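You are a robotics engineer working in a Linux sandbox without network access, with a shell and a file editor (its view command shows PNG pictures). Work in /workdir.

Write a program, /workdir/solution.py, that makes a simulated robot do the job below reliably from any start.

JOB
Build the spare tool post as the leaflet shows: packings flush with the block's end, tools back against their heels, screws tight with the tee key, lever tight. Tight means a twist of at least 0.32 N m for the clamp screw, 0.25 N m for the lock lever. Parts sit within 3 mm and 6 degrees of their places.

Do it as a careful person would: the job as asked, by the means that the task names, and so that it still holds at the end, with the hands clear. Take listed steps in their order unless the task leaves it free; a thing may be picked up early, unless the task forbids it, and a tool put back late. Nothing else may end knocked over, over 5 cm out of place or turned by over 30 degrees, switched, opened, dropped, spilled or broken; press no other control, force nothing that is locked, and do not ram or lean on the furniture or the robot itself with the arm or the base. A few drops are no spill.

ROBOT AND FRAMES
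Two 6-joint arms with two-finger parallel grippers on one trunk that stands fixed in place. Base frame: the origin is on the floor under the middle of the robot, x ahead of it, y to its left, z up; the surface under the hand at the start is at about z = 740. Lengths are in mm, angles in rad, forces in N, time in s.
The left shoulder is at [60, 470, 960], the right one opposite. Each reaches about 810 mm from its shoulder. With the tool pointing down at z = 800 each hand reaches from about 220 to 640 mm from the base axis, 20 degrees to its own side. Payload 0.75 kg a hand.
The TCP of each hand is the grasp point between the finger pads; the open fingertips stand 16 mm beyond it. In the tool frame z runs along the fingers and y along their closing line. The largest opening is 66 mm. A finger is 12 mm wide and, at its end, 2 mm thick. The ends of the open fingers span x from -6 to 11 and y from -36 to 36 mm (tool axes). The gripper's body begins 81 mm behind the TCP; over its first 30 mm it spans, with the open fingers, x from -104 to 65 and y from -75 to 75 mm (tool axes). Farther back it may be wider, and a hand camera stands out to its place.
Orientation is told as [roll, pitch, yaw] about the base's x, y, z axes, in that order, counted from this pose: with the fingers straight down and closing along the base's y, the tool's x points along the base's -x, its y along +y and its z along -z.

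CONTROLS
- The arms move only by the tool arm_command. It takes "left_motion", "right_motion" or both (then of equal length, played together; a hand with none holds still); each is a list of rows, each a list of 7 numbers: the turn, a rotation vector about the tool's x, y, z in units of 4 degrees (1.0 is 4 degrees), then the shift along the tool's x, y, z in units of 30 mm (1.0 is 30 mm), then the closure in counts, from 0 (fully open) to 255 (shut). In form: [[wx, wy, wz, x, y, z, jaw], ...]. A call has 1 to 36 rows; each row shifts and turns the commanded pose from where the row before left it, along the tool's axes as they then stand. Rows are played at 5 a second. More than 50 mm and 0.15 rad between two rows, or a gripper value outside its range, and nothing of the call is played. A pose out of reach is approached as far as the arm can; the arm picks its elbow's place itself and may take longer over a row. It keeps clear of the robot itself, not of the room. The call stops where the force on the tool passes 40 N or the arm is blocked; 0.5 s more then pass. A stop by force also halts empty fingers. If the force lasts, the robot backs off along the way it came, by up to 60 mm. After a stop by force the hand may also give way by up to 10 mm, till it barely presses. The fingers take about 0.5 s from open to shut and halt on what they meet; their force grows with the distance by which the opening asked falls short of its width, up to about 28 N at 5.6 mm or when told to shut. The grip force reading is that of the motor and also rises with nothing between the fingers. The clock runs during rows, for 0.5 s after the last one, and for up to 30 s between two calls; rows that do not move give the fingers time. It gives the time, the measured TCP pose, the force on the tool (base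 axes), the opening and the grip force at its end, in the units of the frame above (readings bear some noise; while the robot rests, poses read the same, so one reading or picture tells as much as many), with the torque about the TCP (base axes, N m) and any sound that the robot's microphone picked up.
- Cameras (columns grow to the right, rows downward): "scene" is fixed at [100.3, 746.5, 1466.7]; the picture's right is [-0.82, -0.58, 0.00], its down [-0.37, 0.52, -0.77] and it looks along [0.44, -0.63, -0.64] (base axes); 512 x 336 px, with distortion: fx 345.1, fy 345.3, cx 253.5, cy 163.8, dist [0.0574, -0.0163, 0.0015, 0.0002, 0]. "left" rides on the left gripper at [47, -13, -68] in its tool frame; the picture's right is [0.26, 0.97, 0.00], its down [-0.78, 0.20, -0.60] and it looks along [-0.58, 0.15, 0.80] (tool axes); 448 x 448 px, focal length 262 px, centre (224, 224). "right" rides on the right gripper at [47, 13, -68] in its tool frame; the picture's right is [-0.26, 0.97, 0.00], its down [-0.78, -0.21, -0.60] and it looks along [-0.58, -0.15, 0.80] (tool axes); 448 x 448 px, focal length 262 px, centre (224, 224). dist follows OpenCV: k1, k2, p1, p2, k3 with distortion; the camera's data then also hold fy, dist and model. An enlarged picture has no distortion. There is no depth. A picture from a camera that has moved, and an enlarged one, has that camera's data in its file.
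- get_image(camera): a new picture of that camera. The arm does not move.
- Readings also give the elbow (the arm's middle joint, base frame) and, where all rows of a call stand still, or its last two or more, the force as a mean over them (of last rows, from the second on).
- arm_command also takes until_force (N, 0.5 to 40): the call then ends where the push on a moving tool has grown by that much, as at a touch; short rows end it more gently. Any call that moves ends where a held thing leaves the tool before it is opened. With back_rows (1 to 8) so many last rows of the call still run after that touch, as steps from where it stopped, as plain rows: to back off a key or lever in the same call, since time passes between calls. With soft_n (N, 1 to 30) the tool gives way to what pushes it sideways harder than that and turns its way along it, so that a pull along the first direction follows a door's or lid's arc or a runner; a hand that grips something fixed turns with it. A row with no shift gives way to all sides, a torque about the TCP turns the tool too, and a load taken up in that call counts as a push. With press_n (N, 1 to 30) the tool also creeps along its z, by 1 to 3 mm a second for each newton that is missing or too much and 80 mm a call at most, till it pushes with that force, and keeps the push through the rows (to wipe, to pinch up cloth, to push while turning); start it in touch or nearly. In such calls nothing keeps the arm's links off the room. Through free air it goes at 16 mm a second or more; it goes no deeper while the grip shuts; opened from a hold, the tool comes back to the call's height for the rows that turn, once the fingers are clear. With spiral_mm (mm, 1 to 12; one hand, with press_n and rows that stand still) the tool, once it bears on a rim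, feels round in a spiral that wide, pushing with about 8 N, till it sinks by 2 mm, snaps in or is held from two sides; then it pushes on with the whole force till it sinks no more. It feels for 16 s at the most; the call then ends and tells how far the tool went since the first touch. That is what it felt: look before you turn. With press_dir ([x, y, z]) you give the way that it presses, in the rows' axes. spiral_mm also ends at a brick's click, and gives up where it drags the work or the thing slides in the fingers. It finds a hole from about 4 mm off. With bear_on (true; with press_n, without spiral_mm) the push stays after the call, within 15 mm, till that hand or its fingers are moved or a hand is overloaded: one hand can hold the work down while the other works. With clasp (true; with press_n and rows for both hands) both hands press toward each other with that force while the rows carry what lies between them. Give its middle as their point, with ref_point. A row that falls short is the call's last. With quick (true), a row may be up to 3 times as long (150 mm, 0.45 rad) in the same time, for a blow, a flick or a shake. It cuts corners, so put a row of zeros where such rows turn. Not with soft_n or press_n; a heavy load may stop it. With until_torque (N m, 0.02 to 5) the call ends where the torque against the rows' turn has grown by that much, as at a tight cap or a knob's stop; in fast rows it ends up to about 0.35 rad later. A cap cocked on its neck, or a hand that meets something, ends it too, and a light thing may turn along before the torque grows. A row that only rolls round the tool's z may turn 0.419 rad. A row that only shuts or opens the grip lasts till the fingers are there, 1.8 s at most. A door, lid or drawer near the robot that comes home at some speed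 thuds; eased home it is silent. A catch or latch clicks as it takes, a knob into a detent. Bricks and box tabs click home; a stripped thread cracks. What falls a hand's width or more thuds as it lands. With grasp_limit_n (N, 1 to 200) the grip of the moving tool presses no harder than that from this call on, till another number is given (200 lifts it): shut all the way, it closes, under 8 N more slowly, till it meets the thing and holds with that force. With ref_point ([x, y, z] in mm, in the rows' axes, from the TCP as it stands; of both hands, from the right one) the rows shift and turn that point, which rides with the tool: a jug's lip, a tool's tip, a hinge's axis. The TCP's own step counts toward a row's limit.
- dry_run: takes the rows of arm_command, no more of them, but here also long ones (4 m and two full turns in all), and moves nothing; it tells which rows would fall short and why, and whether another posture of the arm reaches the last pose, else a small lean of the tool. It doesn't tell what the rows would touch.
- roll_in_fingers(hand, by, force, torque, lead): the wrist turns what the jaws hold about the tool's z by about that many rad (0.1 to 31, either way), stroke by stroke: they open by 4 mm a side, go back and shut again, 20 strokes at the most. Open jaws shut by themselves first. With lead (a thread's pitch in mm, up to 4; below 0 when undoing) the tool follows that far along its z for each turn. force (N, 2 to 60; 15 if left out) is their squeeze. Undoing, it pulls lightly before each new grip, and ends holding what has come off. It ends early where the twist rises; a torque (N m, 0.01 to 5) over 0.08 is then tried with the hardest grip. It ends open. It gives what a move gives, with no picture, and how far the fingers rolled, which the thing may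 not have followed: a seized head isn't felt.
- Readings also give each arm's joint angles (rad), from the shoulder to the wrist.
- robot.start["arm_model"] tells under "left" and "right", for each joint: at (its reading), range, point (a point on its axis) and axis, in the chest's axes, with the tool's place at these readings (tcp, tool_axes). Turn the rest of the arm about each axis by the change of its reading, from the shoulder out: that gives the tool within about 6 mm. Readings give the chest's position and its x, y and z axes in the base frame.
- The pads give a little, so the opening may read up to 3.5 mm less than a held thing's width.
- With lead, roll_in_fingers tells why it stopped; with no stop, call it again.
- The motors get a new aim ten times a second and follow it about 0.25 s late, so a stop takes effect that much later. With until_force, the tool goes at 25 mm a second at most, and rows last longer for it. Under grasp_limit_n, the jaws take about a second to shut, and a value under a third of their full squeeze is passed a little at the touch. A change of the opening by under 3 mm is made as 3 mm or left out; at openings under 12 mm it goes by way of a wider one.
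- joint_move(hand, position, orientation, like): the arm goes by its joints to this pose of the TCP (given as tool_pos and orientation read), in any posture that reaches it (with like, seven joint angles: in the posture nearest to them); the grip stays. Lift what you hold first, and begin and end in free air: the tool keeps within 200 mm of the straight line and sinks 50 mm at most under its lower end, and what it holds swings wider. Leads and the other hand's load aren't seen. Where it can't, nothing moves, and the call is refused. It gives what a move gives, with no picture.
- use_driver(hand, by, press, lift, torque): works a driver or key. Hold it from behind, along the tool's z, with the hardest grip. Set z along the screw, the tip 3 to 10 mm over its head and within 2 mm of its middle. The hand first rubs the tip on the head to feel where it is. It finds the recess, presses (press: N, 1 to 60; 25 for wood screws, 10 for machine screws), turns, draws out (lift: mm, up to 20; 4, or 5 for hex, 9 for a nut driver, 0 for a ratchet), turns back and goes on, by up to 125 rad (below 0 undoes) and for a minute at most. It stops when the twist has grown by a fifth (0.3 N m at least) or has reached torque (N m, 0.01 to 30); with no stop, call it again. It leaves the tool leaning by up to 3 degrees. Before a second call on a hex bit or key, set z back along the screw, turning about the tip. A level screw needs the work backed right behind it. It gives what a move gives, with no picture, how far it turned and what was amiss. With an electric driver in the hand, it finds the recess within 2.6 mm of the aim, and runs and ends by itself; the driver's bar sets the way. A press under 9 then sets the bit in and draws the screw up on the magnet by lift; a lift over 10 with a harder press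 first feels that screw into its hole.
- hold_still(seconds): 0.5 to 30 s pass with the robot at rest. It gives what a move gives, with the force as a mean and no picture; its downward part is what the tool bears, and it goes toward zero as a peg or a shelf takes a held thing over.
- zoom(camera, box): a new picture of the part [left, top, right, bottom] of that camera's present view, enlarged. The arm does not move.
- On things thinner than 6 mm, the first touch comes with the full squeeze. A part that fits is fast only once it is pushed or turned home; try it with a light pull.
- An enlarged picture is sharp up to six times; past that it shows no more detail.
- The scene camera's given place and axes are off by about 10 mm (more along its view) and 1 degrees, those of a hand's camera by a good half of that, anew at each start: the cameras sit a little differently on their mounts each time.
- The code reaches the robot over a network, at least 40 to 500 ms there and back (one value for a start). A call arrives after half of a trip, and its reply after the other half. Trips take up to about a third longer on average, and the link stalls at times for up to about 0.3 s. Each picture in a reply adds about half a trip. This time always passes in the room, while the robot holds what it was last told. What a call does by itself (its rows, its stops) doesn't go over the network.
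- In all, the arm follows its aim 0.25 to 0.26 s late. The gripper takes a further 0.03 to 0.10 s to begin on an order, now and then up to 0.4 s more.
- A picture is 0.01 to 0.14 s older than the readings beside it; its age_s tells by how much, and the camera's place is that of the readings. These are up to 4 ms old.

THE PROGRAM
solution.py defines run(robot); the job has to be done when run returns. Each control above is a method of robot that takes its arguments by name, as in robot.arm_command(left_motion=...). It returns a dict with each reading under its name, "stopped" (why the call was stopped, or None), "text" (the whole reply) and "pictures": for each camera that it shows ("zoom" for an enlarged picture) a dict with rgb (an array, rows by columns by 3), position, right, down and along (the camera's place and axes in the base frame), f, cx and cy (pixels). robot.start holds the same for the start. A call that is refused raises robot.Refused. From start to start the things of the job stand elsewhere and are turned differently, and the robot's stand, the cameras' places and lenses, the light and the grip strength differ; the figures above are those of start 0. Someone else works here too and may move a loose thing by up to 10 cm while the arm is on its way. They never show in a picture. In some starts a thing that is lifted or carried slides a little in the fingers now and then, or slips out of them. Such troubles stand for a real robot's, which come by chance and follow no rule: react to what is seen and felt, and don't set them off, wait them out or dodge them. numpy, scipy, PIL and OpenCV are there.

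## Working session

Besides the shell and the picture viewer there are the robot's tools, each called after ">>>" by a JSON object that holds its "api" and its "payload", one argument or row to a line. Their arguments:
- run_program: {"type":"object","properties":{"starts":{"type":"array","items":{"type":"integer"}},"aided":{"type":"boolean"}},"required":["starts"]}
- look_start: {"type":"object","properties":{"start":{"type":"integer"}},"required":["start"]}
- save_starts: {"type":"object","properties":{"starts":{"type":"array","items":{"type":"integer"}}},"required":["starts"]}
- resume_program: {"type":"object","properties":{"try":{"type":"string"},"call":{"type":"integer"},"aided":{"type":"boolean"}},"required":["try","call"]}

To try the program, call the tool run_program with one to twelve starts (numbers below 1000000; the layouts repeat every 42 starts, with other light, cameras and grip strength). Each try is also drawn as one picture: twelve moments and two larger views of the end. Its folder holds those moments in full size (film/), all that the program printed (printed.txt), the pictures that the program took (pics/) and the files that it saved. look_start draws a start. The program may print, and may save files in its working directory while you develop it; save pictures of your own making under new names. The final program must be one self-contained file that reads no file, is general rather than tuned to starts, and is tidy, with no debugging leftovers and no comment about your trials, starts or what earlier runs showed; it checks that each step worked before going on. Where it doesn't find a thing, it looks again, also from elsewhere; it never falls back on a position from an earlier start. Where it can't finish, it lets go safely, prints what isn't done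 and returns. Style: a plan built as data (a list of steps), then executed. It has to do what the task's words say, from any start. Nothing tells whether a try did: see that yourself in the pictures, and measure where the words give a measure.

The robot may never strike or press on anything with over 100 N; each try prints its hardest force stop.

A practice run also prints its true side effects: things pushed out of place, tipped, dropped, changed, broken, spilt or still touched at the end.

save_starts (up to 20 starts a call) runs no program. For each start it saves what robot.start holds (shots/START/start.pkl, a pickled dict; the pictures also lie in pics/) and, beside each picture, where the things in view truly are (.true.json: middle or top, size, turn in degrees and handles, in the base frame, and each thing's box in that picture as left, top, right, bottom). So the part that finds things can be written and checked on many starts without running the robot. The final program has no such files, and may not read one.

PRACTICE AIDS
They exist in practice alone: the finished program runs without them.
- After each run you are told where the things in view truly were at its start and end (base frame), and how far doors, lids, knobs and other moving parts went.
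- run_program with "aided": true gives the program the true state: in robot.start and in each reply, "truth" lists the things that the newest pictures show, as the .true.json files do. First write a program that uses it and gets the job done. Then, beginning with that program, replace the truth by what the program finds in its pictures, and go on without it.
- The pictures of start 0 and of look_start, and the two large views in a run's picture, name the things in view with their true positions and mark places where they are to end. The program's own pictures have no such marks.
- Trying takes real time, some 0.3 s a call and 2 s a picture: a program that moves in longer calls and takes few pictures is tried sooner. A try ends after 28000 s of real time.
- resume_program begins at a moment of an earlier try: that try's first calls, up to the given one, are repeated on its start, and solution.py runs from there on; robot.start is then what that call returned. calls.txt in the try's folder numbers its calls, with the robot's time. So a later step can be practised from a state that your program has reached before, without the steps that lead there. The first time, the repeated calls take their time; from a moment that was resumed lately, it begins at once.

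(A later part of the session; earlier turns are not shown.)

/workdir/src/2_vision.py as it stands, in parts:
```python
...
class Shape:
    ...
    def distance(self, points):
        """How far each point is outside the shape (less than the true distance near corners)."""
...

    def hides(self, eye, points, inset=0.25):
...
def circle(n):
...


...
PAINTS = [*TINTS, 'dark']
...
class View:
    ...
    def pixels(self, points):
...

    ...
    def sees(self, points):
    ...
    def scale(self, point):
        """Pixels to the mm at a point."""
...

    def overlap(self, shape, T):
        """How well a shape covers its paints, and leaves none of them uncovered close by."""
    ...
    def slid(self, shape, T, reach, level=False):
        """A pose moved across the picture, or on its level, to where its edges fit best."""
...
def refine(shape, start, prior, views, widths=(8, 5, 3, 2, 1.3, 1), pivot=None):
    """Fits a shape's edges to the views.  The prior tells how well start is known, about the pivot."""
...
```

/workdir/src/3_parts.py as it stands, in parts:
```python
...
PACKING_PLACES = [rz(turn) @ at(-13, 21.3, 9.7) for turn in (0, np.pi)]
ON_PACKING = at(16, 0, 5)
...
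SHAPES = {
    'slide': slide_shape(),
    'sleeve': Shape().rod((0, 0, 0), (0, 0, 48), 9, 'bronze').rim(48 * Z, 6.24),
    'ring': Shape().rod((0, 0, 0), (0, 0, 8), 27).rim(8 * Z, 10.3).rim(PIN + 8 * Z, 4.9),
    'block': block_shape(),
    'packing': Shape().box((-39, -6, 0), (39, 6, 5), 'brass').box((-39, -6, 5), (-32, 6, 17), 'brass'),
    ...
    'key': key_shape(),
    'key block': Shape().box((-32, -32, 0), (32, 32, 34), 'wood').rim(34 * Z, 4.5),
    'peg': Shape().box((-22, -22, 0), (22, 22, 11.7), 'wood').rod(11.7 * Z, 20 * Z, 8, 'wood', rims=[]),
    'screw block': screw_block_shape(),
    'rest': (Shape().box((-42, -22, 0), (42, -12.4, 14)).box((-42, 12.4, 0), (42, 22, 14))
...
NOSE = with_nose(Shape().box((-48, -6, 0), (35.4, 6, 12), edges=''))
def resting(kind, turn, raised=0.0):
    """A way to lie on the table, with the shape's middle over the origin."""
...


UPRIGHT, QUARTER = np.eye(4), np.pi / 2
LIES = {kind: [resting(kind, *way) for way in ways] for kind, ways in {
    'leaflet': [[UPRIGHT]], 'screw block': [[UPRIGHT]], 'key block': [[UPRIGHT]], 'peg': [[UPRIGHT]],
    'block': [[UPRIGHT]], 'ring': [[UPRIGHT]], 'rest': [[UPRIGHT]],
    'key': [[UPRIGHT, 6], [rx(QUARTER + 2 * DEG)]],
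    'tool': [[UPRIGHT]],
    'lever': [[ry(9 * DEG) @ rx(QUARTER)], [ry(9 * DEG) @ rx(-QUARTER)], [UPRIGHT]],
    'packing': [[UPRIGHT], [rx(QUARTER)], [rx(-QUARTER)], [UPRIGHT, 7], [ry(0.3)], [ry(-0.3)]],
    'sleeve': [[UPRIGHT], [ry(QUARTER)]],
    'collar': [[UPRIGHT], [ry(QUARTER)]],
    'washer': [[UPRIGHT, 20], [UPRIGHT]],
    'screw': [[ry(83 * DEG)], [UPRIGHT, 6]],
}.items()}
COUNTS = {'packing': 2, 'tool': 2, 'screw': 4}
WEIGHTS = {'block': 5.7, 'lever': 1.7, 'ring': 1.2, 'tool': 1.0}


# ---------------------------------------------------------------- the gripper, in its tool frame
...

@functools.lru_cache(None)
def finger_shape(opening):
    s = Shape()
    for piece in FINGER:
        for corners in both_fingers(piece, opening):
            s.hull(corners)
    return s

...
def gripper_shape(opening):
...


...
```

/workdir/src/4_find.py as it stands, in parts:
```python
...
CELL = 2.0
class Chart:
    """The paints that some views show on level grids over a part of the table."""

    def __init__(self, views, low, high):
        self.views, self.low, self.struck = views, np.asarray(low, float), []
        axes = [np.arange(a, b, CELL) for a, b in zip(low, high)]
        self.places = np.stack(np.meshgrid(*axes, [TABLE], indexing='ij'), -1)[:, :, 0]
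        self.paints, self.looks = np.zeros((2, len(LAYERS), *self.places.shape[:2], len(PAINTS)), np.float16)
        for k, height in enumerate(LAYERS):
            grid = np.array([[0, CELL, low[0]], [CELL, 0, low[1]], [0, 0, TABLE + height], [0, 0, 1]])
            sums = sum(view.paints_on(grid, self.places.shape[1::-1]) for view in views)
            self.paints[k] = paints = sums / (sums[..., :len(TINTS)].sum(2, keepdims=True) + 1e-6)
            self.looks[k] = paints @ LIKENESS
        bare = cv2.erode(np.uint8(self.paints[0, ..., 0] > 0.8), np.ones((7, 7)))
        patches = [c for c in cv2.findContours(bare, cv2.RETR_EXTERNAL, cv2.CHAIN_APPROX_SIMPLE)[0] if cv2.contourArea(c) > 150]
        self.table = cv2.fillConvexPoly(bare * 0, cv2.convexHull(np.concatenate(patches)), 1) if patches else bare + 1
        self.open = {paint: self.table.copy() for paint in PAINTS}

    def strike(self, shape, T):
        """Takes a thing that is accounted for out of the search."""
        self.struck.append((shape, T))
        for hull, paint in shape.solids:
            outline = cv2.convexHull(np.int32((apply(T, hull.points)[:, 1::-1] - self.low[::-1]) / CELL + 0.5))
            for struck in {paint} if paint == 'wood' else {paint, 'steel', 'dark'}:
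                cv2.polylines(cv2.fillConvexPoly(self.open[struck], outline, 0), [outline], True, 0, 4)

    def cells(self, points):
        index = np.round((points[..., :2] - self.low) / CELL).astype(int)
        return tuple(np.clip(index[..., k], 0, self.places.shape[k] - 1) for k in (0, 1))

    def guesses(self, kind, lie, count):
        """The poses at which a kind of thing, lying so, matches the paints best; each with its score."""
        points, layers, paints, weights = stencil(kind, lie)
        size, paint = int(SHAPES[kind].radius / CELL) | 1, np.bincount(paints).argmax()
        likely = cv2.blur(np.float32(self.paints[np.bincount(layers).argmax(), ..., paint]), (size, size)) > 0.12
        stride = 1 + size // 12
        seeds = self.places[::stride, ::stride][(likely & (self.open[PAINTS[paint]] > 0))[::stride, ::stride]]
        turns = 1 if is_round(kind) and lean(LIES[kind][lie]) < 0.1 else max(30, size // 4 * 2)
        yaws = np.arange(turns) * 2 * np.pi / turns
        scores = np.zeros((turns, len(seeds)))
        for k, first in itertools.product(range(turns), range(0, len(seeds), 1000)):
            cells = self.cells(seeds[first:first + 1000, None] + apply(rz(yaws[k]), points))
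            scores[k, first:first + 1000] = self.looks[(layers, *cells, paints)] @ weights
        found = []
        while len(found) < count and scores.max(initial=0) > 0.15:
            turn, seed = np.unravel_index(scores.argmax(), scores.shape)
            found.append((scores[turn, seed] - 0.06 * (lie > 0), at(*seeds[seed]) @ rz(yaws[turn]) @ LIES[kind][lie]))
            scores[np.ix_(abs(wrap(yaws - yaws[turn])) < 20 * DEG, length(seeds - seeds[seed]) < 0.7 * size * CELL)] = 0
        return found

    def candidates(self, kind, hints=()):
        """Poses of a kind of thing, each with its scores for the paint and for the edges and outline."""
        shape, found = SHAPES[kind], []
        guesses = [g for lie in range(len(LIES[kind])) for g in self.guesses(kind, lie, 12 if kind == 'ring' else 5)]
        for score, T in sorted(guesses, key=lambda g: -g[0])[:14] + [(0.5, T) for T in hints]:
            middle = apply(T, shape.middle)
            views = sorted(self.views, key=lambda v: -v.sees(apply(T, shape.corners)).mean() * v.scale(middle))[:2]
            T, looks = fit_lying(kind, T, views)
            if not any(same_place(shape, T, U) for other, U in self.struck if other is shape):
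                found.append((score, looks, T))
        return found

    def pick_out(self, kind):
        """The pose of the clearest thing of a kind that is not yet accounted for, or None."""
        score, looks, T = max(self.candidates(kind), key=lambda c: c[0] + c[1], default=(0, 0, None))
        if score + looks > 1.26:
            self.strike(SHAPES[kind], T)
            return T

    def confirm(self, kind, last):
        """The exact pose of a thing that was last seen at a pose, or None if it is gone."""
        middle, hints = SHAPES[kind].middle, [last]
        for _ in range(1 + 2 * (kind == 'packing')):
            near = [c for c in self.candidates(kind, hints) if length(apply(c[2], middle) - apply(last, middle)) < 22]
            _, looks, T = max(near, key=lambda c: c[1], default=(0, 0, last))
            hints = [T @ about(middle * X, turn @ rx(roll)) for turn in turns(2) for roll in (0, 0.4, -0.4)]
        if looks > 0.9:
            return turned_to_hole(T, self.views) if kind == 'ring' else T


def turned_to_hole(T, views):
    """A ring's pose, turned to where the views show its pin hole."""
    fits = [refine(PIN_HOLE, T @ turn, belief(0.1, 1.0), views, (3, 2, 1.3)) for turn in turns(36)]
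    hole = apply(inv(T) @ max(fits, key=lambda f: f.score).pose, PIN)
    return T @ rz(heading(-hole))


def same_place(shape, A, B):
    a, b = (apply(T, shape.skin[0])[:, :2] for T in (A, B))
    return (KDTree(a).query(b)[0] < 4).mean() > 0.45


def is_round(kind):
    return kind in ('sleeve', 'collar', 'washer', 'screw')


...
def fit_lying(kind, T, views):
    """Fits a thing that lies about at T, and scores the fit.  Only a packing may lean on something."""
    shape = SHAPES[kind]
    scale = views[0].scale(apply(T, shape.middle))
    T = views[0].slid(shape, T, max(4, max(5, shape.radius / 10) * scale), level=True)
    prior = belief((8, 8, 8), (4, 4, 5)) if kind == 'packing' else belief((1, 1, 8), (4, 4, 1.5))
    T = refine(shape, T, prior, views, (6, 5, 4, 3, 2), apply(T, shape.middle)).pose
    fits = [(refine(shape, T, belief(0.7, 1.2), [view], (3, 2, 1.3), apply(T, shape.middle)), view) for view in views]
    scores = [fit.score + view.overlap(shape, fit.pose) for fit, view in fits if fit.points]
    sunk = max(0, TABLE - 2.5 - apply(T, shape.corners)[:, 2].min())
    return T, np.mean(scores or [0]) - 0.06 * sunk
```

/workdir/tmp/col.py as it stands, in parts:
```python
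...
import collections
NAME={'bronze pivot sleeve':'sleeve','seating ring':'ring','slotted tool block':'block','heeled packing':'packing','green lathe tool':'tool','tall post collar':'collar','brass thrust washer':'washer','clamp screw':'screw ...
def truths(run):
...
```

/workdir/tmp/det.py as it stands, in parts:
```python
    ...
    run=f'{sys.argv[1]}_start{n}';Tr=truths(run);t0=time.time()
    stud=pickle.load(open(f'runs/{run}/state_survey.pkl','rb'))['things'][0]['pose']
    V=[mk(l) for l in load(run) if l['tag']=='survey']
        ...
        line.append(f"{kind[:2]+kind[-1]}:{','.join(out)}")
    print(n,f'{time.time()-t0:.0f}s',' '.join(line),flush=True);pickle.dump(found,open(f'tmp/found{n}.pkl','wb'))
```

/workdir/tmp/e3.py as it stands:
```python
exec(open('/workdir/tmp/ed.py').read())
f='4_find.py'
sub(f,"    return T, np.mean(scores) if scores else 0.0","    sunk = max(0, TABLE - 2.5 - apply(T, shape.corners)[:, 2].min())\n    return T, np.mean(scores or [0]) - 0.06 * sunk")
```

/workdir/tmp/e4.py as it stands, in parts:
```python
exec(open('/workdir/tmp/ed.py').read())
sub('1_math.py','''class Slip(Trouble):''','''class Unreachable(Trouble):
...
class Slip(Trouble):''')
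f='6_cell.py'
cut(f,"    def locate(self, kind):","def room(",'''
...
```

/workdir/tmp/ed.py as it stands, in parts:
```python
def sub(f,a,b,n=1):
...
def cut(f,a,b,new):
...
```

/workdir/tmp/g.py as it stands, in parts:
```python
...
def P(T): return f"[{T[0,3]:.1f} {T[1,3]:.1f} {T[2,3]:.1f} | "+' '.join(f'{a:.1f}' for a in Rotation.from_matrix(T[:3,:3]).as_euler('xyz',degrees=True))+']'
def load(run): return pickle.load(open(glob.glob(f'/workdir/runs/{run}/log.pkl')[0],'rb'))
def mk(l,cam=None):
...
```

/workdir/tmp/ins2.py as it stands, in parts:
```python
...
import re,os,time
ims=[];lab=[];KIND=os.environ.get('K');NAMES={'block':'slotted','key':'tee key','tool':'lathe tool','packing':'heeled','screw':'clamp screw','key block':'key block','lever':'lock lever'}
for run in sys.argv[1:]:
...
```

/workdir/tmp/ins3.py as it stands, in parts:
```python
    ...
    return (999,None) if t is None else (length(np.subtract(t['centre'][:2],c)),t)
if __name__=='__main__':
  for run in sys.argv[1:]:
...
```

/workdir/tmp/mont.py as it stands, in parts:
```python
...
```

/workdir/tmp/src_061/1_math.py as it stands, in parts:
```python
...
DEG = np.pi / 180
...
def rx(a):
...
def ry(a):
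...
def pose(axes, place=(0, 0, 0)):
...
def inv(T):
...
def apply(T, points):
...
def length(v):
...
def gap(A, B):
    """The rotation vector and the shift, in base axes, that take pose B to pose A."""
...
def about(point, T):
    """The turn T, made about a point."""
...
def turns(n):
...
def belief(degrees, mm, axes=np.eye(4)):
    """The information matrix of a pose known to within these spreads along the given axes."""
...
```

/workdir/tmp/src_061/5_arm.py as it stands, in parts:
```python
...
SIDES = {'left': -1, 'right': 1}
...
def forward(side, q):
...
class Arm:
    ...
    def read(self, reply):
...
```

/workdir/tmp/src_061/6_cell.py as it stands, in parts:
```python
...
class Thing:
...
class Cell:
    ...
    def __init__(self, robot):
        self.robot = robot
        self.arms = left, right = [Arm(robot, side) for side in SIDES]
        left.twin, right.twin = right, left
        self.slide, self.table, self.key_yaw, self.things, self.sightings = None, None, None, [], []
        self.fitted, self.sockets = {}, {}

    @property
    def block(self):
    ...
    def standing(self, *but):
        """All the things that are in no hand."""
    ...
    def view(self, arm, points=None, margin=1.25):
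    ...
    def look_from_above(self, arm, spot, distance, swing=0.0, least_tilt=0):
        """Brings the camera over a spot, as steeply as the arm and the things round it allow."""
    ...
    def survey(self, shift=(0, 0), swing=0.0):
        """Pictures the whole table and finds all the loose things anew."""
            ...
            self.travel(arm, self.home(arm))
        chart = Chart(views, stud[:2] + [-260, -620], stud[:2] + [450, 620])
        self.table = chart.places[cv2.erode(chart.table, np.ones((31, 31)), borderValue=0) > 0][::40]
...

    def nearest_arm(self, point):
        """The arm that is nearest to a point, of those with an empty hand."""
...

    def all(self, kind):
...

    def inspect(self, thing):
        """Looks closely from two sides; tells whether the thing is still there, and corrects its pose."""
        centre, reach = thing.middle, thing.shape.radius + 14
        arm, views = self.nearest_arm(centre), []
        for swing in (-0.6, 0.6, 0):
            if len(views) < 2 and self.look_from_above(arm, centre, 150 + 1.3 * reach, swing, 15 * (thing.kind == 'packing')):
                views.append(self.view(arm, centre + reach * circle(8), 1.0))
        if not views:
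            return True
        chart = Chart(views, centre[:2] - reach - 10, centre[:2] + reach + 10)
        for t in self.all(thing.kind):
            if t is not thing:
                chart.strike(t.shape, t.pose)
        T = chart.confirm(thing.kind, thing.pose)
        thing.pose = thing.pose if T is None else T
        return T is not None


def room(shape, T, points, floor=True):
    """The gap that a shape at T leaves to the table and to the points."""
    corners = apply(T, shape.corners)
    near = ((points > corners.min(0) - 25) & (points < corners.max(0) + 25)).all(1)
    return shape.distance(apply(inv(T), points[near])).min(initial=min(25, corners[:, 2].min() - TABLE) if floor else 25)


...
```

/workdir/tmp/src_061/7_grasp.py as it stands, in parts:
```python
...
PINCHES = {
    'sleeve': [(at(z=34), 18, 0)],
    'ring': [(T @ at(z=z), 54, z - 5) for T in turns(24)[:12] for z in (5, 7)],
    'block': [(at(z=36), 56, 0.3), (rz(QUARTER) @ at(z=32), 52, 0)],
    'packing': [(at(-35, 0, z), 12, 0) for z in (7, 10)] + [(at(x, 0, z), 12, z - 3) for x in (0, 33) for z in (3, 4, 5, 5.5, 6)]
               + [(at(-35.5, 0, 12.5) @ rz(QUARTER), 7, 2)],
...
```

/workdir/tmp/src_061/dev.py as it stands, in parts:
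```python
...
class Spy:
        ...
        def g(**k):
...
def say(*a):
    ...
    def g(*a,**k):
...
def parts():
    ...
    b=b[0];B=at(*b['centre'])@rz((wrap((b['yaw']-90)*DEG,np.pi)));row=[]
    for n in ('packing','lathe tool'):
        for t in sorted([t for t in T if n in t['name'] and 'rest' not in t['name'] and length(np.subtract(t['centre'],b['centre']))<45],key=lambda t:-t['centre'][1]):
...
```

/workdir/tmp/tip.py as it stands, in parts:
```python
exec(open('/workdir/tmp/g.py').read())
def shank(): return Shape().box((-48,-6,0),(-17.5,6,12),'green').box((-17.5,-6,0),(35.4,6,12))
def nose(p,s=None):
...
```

View /workdir/tmp/m.png

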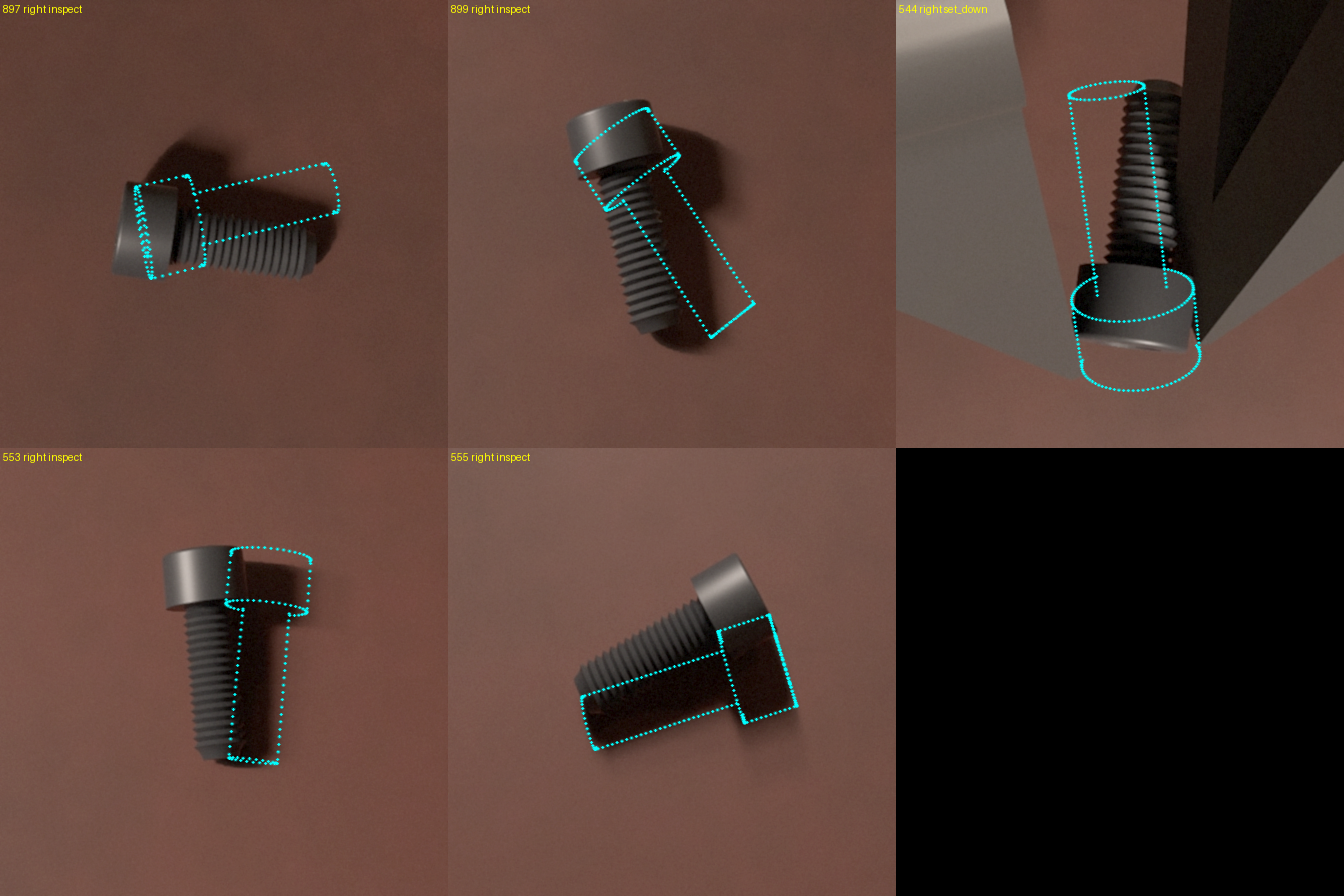

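```bash
cd /workdir; cat > tmp/e1.py <<'EOF'
exec(open('/workdir/tmp/ed.py').read())
# ---- lies
cut('3_parts.py','UPRIGHT, QUARTER = ','COUNTS = ','''UPRIGHT, QUARTER = np.eye(4), np.pi / 2
LIES = {kind: [resting(kind, *way) for way in ways] for kind, ways in {
    'leaflet': [[UPRIGHT]], 'screw block': [[UPRIGHT]], 'key block': [[UPRIGHT]], 'peg': [[UPRIGHT]],
    'block': [[UPRIGHT], [ry(QUARTER)], [rx(QUARTER)], [rx(np.pi)]],
    'ring': [[UPRIGHT]], 'rest': [[UPRIGHT]],
    'key': [[UPRIGHT, 6], [rx(QUARTER + 2 * DEG)]],
    'tool': [[UPRIGHT], [ry(-QUARTER)]],
    'lever': [[ry(9 * DEG) @ rx(QUARTER)], [ry(9 * DEG) @ rx(-QUARTER)], [UPRIGHT], [ry(-14 * DEG) @ rx(np.pi)]],
    'packing': [[UPRIGHT], [rx(QUARTER)], [rx(-QUARTER)], [UPRIGHT, 7], [ry(0.3)], [ry(-0.3)],
                [ry(9.5 * DEG) @ rx(np.pi)], [ry(-QUARTER)]],
    'sleeve': [[UPRIGHT], [ry(QUARTER)]],
    'collar': [[UPRIGHT], [ry(QUARTER)]],
    'washer': [[UPRIGHT, 20], [UPRIGHT]],
    'screw': [[ry(83 * DEG)], [UPRIGHT, 6]],
}.items()}
ONLY_AFTER_A_FALL = {'block': (1, 2, 3), 'tool': (1,), 'lever': (3,), 'packing': (6, 7)}
''')
f='4_find.py'
sub(f,'''    def __init__(self, views, low, high):
        self.views, self.low, self.struck = views, np.asarray(low, float), []''','''    def __init__(self, views, low, high, fallen=()):
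        self.views, self.low, self.fallen, self.struck = views, np.asarray(low, float), fallen, []''')
cut(f,'    def strike(self','    def cells','''    def strike(self, kind, T, real=True):
        """Takes a thing that is accounted for out of the search.  What is not real is struck for its kind alone."""
        self.struck += [(kind, T)] * real
        for hull, paint in SHAPES[kind].solids:
            outline = cv2.convexHull(np.int32((apply(T, hull.points)[:, 1::-1] - self.low[::-1]) / CELL + 0.5))
            for other in LIES:
                if other == kind or real and main_paint(other) in ({paint} if paint == 'wood' else {paint, 'steel', 'dark'}):
                    cv2.polylines(cv2.fillConvexPoly(self.open[other], outline, 0), [outline], True, 0, 4)

    def is_taken(self, kind, T):
        """Tells whether a thing at T would be much in the place of parts that are accounted for."""
        skin = apply(T, SHAPES[kind].skin[0][::3])
        inside = [SHAPES[other].distance(apply(inv(U), skin)) < 2.5 + 3 * (other == kind)
                  for other, U in self.struck if other == kind or other in PINCHES]
        return np.any(inside, 0).mean() > 0.35

''')
sub(f,"self.open = {paint: self.table.copy() for paint in PAINTS}","self.open = {kind: self.table.copy() for kind in LIES}")
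sub(f,"(likely & (self.open[PAINTS[paint]] > 0))","(likely & (self.open[kind] > 0))")
cut(f,'    def candidates(self','def turned_to_hole','''    def candidates(self, kind, hints=()):
        """Poses of a kind of thing, each with its scores for the paint and for the edges and outline."""
        shape, found = SHAPES[kind], []
        lies = [k for k in range(len(LIES[kind])) if kind in self.fallen or k not in ONLY_AFTER_A_FALL.get(kind, ())]
        guesses = [guess for lie in lies for guess in self.guesses(kind, lie, 12 if kind == 'ring' else 5)]
        for score, T in sorted(guesses, key=lambda g: -g[0])[:12 + 2 * len(lies)] + [(0.5, T) for T in hints]:
            middle = apply(T, shape.middle)
            views = sorted(self.views, key=lambda v: -v.sees(apply(T, shape.corners)).mean() * v.scale(middle))[:2]
            T, looks = fit_lying(kind, T, views)
            if not self.is_taken(kind, T):
                found.append((score, looks, T))
        return found

    def pick_out(self, kind):
        """The clearest thing of a kind that is not yet accounted for: how clear it is, and its pose."""
        return max([(score + looks, T) for score, looks, T in self.candidates(kind)], key=lambda c: c[0], default=(0, None))

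    def confirm(self, kind, last):
        """How well the close views show a thing that was last seen at a pose, and its exact pose."""
        middle, hints = SHAPES[kind].middle, [last]
        for _ in range(1 + 2 * (kind == 'packing')):
            _, looks, T = max(self.candidates(kind, hints), key=lambda c: c[1], default=(0, 0, last))
            hints = [T @ about(middle * X, turn @ rx(roll)) for turn in turns(2) for roll in (0, 0.4, -0.4)]
        return looks, {'ring': turned_to_hole, 'tool': rolled_to_nose}.get(kind, lambda T, _: T)(T, self.views)


def rolled_to_nose(T, views):
    """A tool's pose, with its square shank rolled to where the views show its nose."""
    poses = [T @ about(6 * Z, rx(k * QUARTER)) for k in range(4)]
    return max(poses, key=lambda U: sum(refine(NOSE, U, belief(0.1, 0.5), [v], (3, 2, 1.3)).score for v in views))


''')
cut(f,'def same_place','def is_round','')
sub(f,"@functools.lru_cache(None)\ndef stencil",'''@functools.lru_cache(None)
def main_paint(kind):
    return PAINTS[np.bincount(stencil(kind, 0)[2]).argmax()]


@functools.lru_cache(None)
def stencil''')
sub(f,"size, paint = int(SHAPES[kind].radius / CELL) | 1, np.bincount(paints).argmax()","size, paint = int(SHAPES[kind].radius / CELL) | 1, np.bincount(paints).argmax()")
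sub(f,"    T = views[0].slid(shape, T, max(4, max(5, shape.radius / 10) * scale), level=True)\n","""    slid = views[0].slid(shape, T, max(4, max(5, shape.radius / 10) * scale), level=True)
    T = max(slid, T, key=lambda U: views[0].overlap(shape, U))
""")
f='6_cell.py'
sub(f,"        self.fitted, self.sockets = {}, {}\n","        self.fitted, self.sockets, self.handled = {}, {}, set()\n")
cut(f,"        chart = Chart(views, stud[:2] + [-260","    def nearest_arm",'''        chart = Chart(views, stud[:2] + [-260, -620], stud[:2] + [450, 620], self.fallen)
        margins = CELL * cv2.distanceTransform(np.pad(chart.table, 1), cv2.DIST_L2, 3)[1:-1, 1:-1]
        self.table, self.margins = chart.places[margins > 30][::40], margins[margins > 30][::40]
        self.things = [t for t in self.things if t.mounted or t not in self.standing()]
        for kind in LIES:
            for _ in range(COUNTS.get(kind, 1) + 3):
                if len(self.all(kind)) == COUNTS.get(kind, 1) or (found := chart.pick_out(kind))[0] < 1.05:
                    break
                thing = Thing(kind, found[1])
                real = found[0] > 1.5 or kind == 'leaflet' or self.inspect(thing)
                chart.strike(kind, thing.pose if real else found[1], real)
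                self.things += [thing] * real

''')
sub(f,"self.fitted, self.sockets, self.handled = {}, {}, set()","self.fitted, self.sockets, self.fallen = {}, {}, set()")
sub(f,"self.slide, self.table, self.key_yaw, self.things, self.sightings = None, None, None, [], []","self.slide, self.table, self.margins, self.key_yaw = None, None, None, None\n        self.things, self.sightings = [], []")
cut(f,"    def inspect(self","\n\ndef room",'''    def inspect(self, thing):
        """Looks closely from two sides; tells whether the thing is there or close by, and corrects its pose."""
        T, reach = thing.pose, thing.shape.radius + 14
        for swings in ((-0.6, 0.6, 0), (0.9, 0.2, -0.3), (-0.9, -0.2, 0.3)):
            centre, views = apply(T, thing.shape.middle), []
            arm, least_tilt = self.nearest_arm(centre), 15 * (thing.kind == 'packing')
            for swing in swings:
                if len(views) < 2 and self.look_from_above(arm, centre, 150 + 1.3 * reach, swing, least_tilt):
                    views.append(self.view(arm, centre + reach * circle(8), 1.0))
            if not views:
                return T is thing.pose
            chart = Chart(views, centre[:2] - reach - 10, centre[:2] + reach + 10, self.fallen)
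            for other in self.all(thing.kind):
                if other is not thing:
                    chart.strike(other.kind, other.pose)
            looks, T = chart.confirm(thing.kind, T)
            say('   look', thing.kind, round(looks, 2), P(T))
            if looks < 0.75 or looks > 1.12 and length(apply(T, thing.shape.middle) - centre) < 14:
                break
        thing.pose = T if looks > 1 else thing.pose
        return looks > 1
''')
EOF
python tmp/e1.py; cat > tmp/sv.py <<'EOF'
# sv.py runs... : replay the first survey, compare with truth (a close look is answered by the truth)
exec(open('/workdir/tmp/g.py').read())
import os,time
NAMES={'block':'slotted','key':'tee key','tool':'lathe tool','packing':'heeled','screw':'clamp screw','lever':'lock lever','sleeve':'sleeve','ring':'ring','collar':'collar','washer':'thrust washer','rest':'rest','peg':'peg','key block':'key block','screw block':'screw block','leaflet':'leaflet'}
def survey_of(run):
    L=load(run)
    if run<'018':
        ls=[l for l in L if l['tag']=='survey'];stud=pickle.load(open(f'runs/{run}/state_survey.pkl','rb'))['things'][0]['pose']
    else:
        s0=pickle.load(open(f'/workdir/runs/{run}/state_0.pkl','rb'));stud=s0['things'][0]['pose']
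        ls=[l for l in L if s0['call']<l['call']<=s0['call']+34 and l['tag'] in('','survey')][:14]
    V=[mk(l) for l in ls]
    for v in V: v.blockers.append((SHAPES['slide'],stud))
    Tr={}
    for l in ls:
        for t in l['truth'] or []: Tr[t['name'],round(t['centre'][0]/4),round(t['centre'][1]/4)]=t
    return V,stud,list(Tr.values())
if __name__=='__main__':
  for run in sys.argv[1:]:
    V,stud,Tr=survey_of(run);t0=time.time()
    chart=Chart(V,stud[:2,3]+[-260,-620],stud[:2,3]+[450,620]);out=[]
    for kind in LIES:
        true=[t for t in Tr if NAMES[kind] in t['name']];n=0
        for _ in range(COUNTS.get(kind,1)+3):
            if n==COUNTS.get(kind,1): break
            s,T=chart.pick_out(kind)
            if s<1.05: out.append(f'NO {kind} {s:.2f}');break
            m=apply(T,SHAPES[kind].middle);d=[length(np.subtract(t['centre'][:2],m[:2])) for t in true];real=bool(d and min(d)<(60 if kind=='leaflet' else 16))
            if real: true.pop(int(np.argmin(d)));out.append(f'{kind} {s:.2f}') if os.environ.get('A') or s<1.5 else None
            else: out.append(f"{'PHANTOM' if s>1.5 else 'ph'} {kind} {m.round()} {s:.2f}")
            real=real or s>1.5;n+=real;chart.strike(kind,T,real)
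        out+=[f"MISSED {kind} {t['centre']} t{t['tilt']}" for t in true]
    print(run,len(V),f'{time.time()-t0:.0f}s',' | '.join(out),flush=True)
EOF
(python tmp/sv.py 061_start58 058_start0 058_start1 058_start10 058_start11 058_start2 058_start7 017_start3 017_start4 > tmp/o1 2>&1 &  python tmp/sv.py 061_start50 061_start42 061_start44 061_start53 061_start54 017_start5 017_start6 017_start8 017_start9 > tmp/o2 2>&1; wait); cat tmp/o1 tmp/o2
```

```text
Traceback (most recent call last):
  File "/workdir/tmp/sv.py", line 31, in <module>
    real=real or s>1.5;n+=real;chart.strike(kind,T,real)
                               ~~~~~~~~~~~~^^^^^^^^^^^^^
  File "<string>", line 641, in strike
TypeError: can't multiply sequence by non-int of type 'numpy.bool'
061_start50 14 21s packing 1.32
061_start42 14 21s 
061_start44 14 18s 
Traceback (most recent call last):
  File "/workdir/tmp/sv.py", line 31, in <module>
    real=real or s>1.5;n+=real;chart.strike(kind,T,real)
                               ~~~~~~~~~~~~^^^^^^^^^^^^^
  File "<string>", line 641, in strike
TypeError: can't multiply sequence by non-int of type 'numpy.bool'
```

```bash
cd /workdir; cat > tmp/e1.py <<'EOF'
exec(open('/workdir/tmp/ed.py').read())
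sub('4_find.py',"        self.struck += [(kind, T)] * real\n","        if real:\n            self.struck.append((kind, T))\n")
sub('6_cell.py',"                self.things += [thing] * real\n","                if real:\n                    self.things.append(thing)\n")
EOF
python tmp/e1.py; (python tmp/sv.py 061_start58 058_start0 058_start1 058_start10 058_start11 058_start2 058_start7 017_start3 017_start4 > tmp/o1 2>&1 &  python tmp/sv.py 061_start53 061_start54 017_start5 017_start6 017_start8 017_start9 017_start2 017_start7 > tmp/o2 2>&1; wait); cat tmp/o1 tmp/o2
```

```text
061_start58 14 18s ph screw [206. 662. 761.] 1.42 | screw 1.35 | screw 1.30
058_start0 14 22s PHANTOM leaflet [871.  -8. 872.] 2.27
058_start1 14 24s screw 1.40
058_start10 14 23s screw 1.38
058_start11 14 20s PHANTOM leaflet [770. -22. 872.] 2.32
058_start2 14 22s screw 1.50 | screw 1.48 | screw 1.42
058_start7 14 30s PHANTOM leaflet [829. -18. 874.] 2.20 | washer 1.10
017_start3 14 26s 
017_start4 14 24s 
061_start53 14 16s PHANTOM leaflet [771. -23. 871.] 2.30 | screw 1.34
061_start54 14 20s PHANTOM leaflet [880. -10. 872.] 2.28
017_start5 14 25s PHANTOM leaflet [781. -60. 877.] 2.28 | screw 1.48
017_start6 14 21s PHANTOM leaflet [811. -32. 882.] 2.30 | screw 1.50
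017_start8 14 23s 
017_start9 14 24s 
017_start2 14 23s screw 1.50
017_start7 14 28s PHANTOM leaflet [832. -16. 884.] 2.05 | ph washer [658. 288. 762.] 1.21 | washer 1.13
```

```bash
cd /workdir; cat > tmp/rm.py <<'EOF'
exec(open('/workdir/tmp/g.py').read())
import collections
NM={'tool':'lathe','packing':'heeled'}
for run in sys.argv[1:]:
    L=load(run);fs=sorted(glob.glob(f'runs/{run}/state_*.pkl'));slide=pickle.load(open(fs[0],'rb'))['things'][0]['pose'];block=None;out=collections.defaultdict(list)
    for a,b in zip(L,L[1:]):
        if not(a['tag']==b['tag']=='gauge' and a['side']=='left' and b['side']=='right'): continue
        for f in a['fits']:
            if f[0]=='block' and f[2]>.4: block=f[1]
        for kind in NM:
            fl=[f for f in a['fits'] if f[0]==kind]
            if not fl or block is None: continue
            f=max(fl,key=lambda f:f[2]);T=f[1]
            if length((inv(block)@T)[:3,3]*[0,1,0])>25 or min(a['opening'],b['opening'])<13 and max(length(x['pose'][:3,3]-T[:3,3])<60 for x in(a,b)): continue
            views=[]
            for l,o in((a,b),(b,a)):
                v=mk(l,[g for g in l['fits'] if g[0]==kind][-1][5]);v.blockers+=[(gripper_shape(round(o['opening'])),o['pose']),(SHAPES['slide'],slide),(SHAPES['block'],block)]
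                if kind=='tool': v.blockers+=[(SHAPES['packing'],block@p) for p in PACKING_PLACES]
                else: v.blockers+=[(SHAPES['tool'],block@p@ON_PACKING) for p in PACKING_PLACES if any('lathe' in t['name'] and t['centre'][2]>815 and length(t['centre']-(block@p)[:3,3])<30 for t in l['truth'] or [])]
                views.append(v)
            sh=SHAPES[kind];fit=refine(sh,T,belief((.7,.7,3),(2,2,1.5)),views,(10,7,5,3,2,1.3,1),apply(T,sh.middle))
            m=apply(fit.pose,sh.middle);ts=[t for t in (a['truth'] or [])+(b['truth'] or []) if NM[kind] in t['name'] and abs(t['centre'][2]-m[2])<7 and length(t['centre']-m)<16]
            pts,paints=sh.skin;want='green' if kind=='tool' else 'brass';pts=pts[paints==want];like=[]
            for v in views:
                ok=~sh.hides(apply(inv(fit.pose),v.camera[:3,3]),pts);w=apply(fit.pose,pts[ok]);w=w[v.sees(w)];u=v.pixels(w).astype(int);like+=list(v.paints[u[:,1],u[:,0],PAINTS.index(want)])
            out[kind,bool(ts)].append(f"{fit.score:.2f}/{np.mean(like or [-1]):.2f}")
    for k,v in out.items(): print(run,k,' '.join(sorted(v)[:14] if k[1] else sorted(v)[-14:]),flush=True)
EOF
(python tmp/rm.py 061_start58 061_start44 058_start0 058_start11 > tmp/o1 2>&1 &  python tmp/rm.py 061_start53 061_start54 061_start42 061_start50 058_start7 > tmp/o2 2>&1; wait); cat tmp/o1 tmp/o2
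```

```text
061_start58 ('packing', True) 0.43/0.28 0.60/0.61 0.62/0.27 0.70/0.49 0.73/0.72 0.76/0.62 0.77/0.65 0.78/0.55 0.79/0.58 0.79/0.81 0.81/0.85 0.82/0.62 0.83/0.58 0.87/0.30
061_start58 ('tool', True) 0.68/0.44 0.68/0.51 0.70/0.47 0.71/0.48
061_start58 ('tool', False) 0.22/0.00 0.26/0.00 0.30/0.00 0.33/0.00 0.38/0.00 0.39/0.00
061_start44 ('packing', True) 0.55/0.54 0.68/0.69 0.70/0.38 0.70/0.56 0.70/0.70 0.75/0.48 0.75/0.69 0.75/0.72 0.77/0.63 0.78/0.73 0.78/0.86 0.78/0.86 0.79/0.59 0.90/0.52
061_start44 ('tool', True) 0.44/0.28 0.66/0.62 0.69/0.77 0.71/0.33
061_start44 ('tool', False) 0.24/0.00 0.27/0.00 0.27/0.00 0.31/0.00 0.32/0.00 0.34/0.00 0.34/0.00 0.35/0.00 0.37/0.00 0.38/0.00
058_start11 ('packing', True) 0.70/0.34 0.70/0.36 0.72/0.40 0.72/0.54 0.78/0.48 0.79/0.44 0.81/0.42 0.81/0.45 0.83/0.84
058_start11 ('tool', True) 0.63/0.46 0.71/0.35 0.73/0.36 0.76/0.58
061_start53 ('packing', True) 0.55/0.39 0.59/0.34 0.68/0.44 0.72/0.51 0.78/0.45 0.79/0.55 0.80/0.38 0.80/0.61 0.80/0.62 0.81/0.47 0.81/0.77 0.81/0.83 0.86/0.44 0.87/0.56
061_start53 ('tool', True) 0.62/0.36 0.66/0.27 0.69/0.36 0.69/0.47 0.71/0.78 0.72/0.75 0.77/0.86
061_start54 ('packing', True) 0.61/0.55 0.67/0.38 0.70/0.51 0.71/0.46 0.73/0.62 0.74/0.45 0.75/0.39 0.77/0.54 0.78/0.65 0.79/0.57 0.80/0.47 0.80/0.76 0.80/0.77 0.81/0.65
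061_start54 ('tool', True) 0.59/0.37 0.62/0.38 0.68/0.33 0.69/0.33 0.71/0.20 0.72/0.51 0.75/0.65 0.75/0.76
061_start42 ('packing', True) 0.64/0.55 0.66/0.63 0.70/0.57 0.74/0.45 0.75/0.39 0.78/0.35 0.78/0.55 0.78/0.75 0.79/0.54 0.79/0.57 0.80/0.63 0.81/0.84 0.82/0.38 0.82/0.84
061_start42 ('tool', True) 0.61/0.34 0.62/0.28 0.62/0.35 0.69/0.37 0.69/0.59 0.70/0.60 0.71/0.31 0.71/0.75
061_start50 ('packing', True) 0.50/0.46 0.55/0.46 0.55/0.48 0.60/0.73 0.60/0.73 0.61/0.74 0.62/0.72 0.62/0.74 0.78/0.65 0.83/0.57 0.84/0.43
058_start7 ('packing', True) 0.46/0.63 0.74/0.59 0.82/0.75 0.84/0.76 0.84/0.76 0.84/0.76 0.84/0.87 0.85/0.76
058_start7 ('tool', True) 0.64/0.33 0.64/0.81 0.71/0.69 0.73/0.46 0.74/0.93
```

```bash
cd /workdir; cat > tmp/v1.py <<'EOF'
exec(open('/workdir/tmp/g.py').read())
for run in('061_start42','061_start54'):
  M=pickle.load(open(f'runs/{run}/moves.pkl','rb'))
  for side in SIDES:
    m=[x for x in M if x['side']==side]
    print(run,side,[(a['call'],b['call'],gap(forward(side,b['q0']),forward(side,a['q']))[3:].round(0).tolist()) for a,b in zip(m,m[1:]) if length(gap(forward(side,b['q0']),forward(side,a['q']))[3:])>4 and b['call']-a['call']>6])
EOF
python tmp/v1.py; grep -n "!!" runs/061_start54/log.txt | cut -c1-70; ./L 061_start54 1455 1600 | grep -v wrench | tail -42 | cut -c1-150
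```

```text
061_start42 left [(478, 493, [1.0, -1.0, 4.0]), (954, 970, [2.0, -0.0, 4.0]), (1184, 1233, [0.0, -0.0, 5.0]), (1277, 1300, [-1.0, -1.0, 4.0]), (1534, 1542, [-3.0, 3.0, -5.0]), (1582, 1603, [1.0, -2.0, 4.0]), (1664, 1682, [2.0, 1.0, 4.0])]
061_start42 right [(87, 105, [-1.0, 0.0, 5.0]), (105, 144, [0.0, -0.0, 5.0]), (198, 244, [1.0, -0.0, 5.0]), (399, 433, [-1.0, 0.0, 5.0]), (566, 610, [-0.0, 0.0, 5.0]), (868, 957, [1.0, 0.0, 4.0]), (1364, 1387, [0.0, 1.0, 5.0]), (1477, 1513, [1.0, 1.0, 4.0]), (1976, 1993, [2.0, -0.0, 4.0])]
061_start54 left [(661, 721, [1.0, -0.0, 4.0]), (882, 926, [-1.0, -1.0, 6.0]), (1541, 1599, [-1.0, -0.0, 4.0]), (1655, 1679, [1.0, -0.0, 4.0])]
061_start54 right [(100, 143, [-0.0, 0.0, 5.0])]
432:1790  3788s    !! arm_command stopped in row 5 (right hand): the h
471:1813  3835s    !! arm_command stopped in row 5 (right hand): the h
512:1835  3881s    !! arm_command stopped in row 4 (right hand): the h
/workdir/runs/061_start54
1456 3107s ##### tighten screw 3
1456 3107s spans [75. 35.]
1460 3116s (rot [0.36 -1.27 1.05] mm [-0.62 1.36 10.03]) block[560, 29, 823]y85t0 screw[576, 49, 844]y118t0 e key[574, 49, 923]y-33t1
1463 3123s peck [0. 0. 0.] [0.21 0.25 3.46] (rot [0.13 -0.14 -0.04] mm [0.27 0.47 -5.46])
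1476 3146s ##### tighten screw 4
1476 3146s spans [75. 35.]
1480 3152s (rot [-0.81 -0.36 0.62] mm [2.17 -1.97 11.64]) block[560, 29, 823]y86t0 screw[572, 7, 844]y-93t0 e key[573, 5, 924]y-63t1
1487 3164s peck [0. 0. 0.] [0.25 -0.4 3.72] (rot [-0.16 -0.07 0.13] mm [1.11 0.8 -5.07])
1496 3188s (rot [-0.07 0.98 -1.81] mm [-2.45 0.34 4.48]) block[560, 29, 823]y86t0 screw[572, 7, 844]y-105t0 e key[571, 6, 917]y-9t1
1502 3199s peck [0. 0. 0.] [0.58 0.2 0.76] (rot [-0.23 0.13 -0.04] mm [0.63 1.04 -4.27])
1518 3229s ##### put the key back
1522 3238s inspect key block True [532.6 -331.0 740.3 | -0.5 -0.2 -15.0] (rot [-0.59 0.2 89.97] mm [0.61 1.07 0.28])
1543 3278s stand [531.3 -334.7 740.3 | -0.3 -0.5 -15.7] [530.9 -333.3 740.3 | -0.5 -0.2 -15.0] [454.3 -349.0 788.2 | -0.4 -4.1 74.5] block[560, 29, 82
1549 3289s peck [0. 0. 0.] [0.24 -0.02 2.83] (rot [0.27 0.1 -0.41] mm [2.33 0.17 -2.01])
1550 3292s peck [0. 0. 0.] [0.24 -0.02 2.83] (rot [0.46 -0.55 0.13] mm [3.43 1.23 -2.11])
1555 3304s peck [1.7 0. 0.] [-0.19 0.34 2.01] (rot [0.26 0.11 -0.22] mm [0.79 0.22 -2.31])
1556 3307s peck [1.7 0. 0.] [-0.19 0.34 2.01] (rot [0.31 -0.37 0.01] mm [2.91 1.1 -2.16])
1564 3323s peck [0.85 1.47 0.] [0.42 -0.05 3.3] (rot [0.1 -0.61 -0.04] mm [2.41 -0.26 -2.07])
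1565 3326s peck [0.85 1.47 0.] [0.42 -0.05 3.3] (rot [0.46 -0.4 -0.11] mm [1.61 0.74 -2.12])
1573 3342s peck [-0.85 1.47 0.] [0.44 0.09 2.95] (rot [0.23 -0.25 -0.25] mm [1.63 0.34 -2.25])
1574 3345s peck [-0.85 1.47 0.] [0.44 0.09 2.95] (rot [0.25 -0.38 0.02] mm [0.92 1.07 -2.35])
1579 3357s peck [-1.7 0. 0.] [0.25 -0.3 2.51] (rot [0.27 -0.21 -0.35] mm [1.19 -0.29 -2.54])
1580 3360s peck [-1.7 0. 0.] [0.25 -0.3 2.51] (rot [0.32 -0.26 0.08] mm [0.76 0.65 -2.51])
1586 3373s peck [-0.85 -1.47 0.] [-0.2 -0.3 2.4] (rot [0.5 -0.39 0.12] mm [1.38 1.1 -2.7])
1587 3376s peck [-0.85 -1.47 0.] [-0.2 -0.3 2.4] (rot [0.27 -0.35 0.12] mm [1.46 0.79 -2.67])
1594 3390s peck [0.85 -1.47 0.] [-0.18 0.01 2.62] (rot [0.14 -0.21 -0.37] mm [2.35 -0.17 -2.73])
1595 3393s peck [0.85 -1.47 0.] [-0.18 0.01 2.62] (rot [0.1 -0.3 -0.05] mm [1.22 0.38 -3.03])
1596 3396s down (rot [0.1 -0.36 0.16] mm [2.85 -0.79 2.32])
1597 3398s SOUND ['heard: thud']
1598 3400s ##### square the block
```

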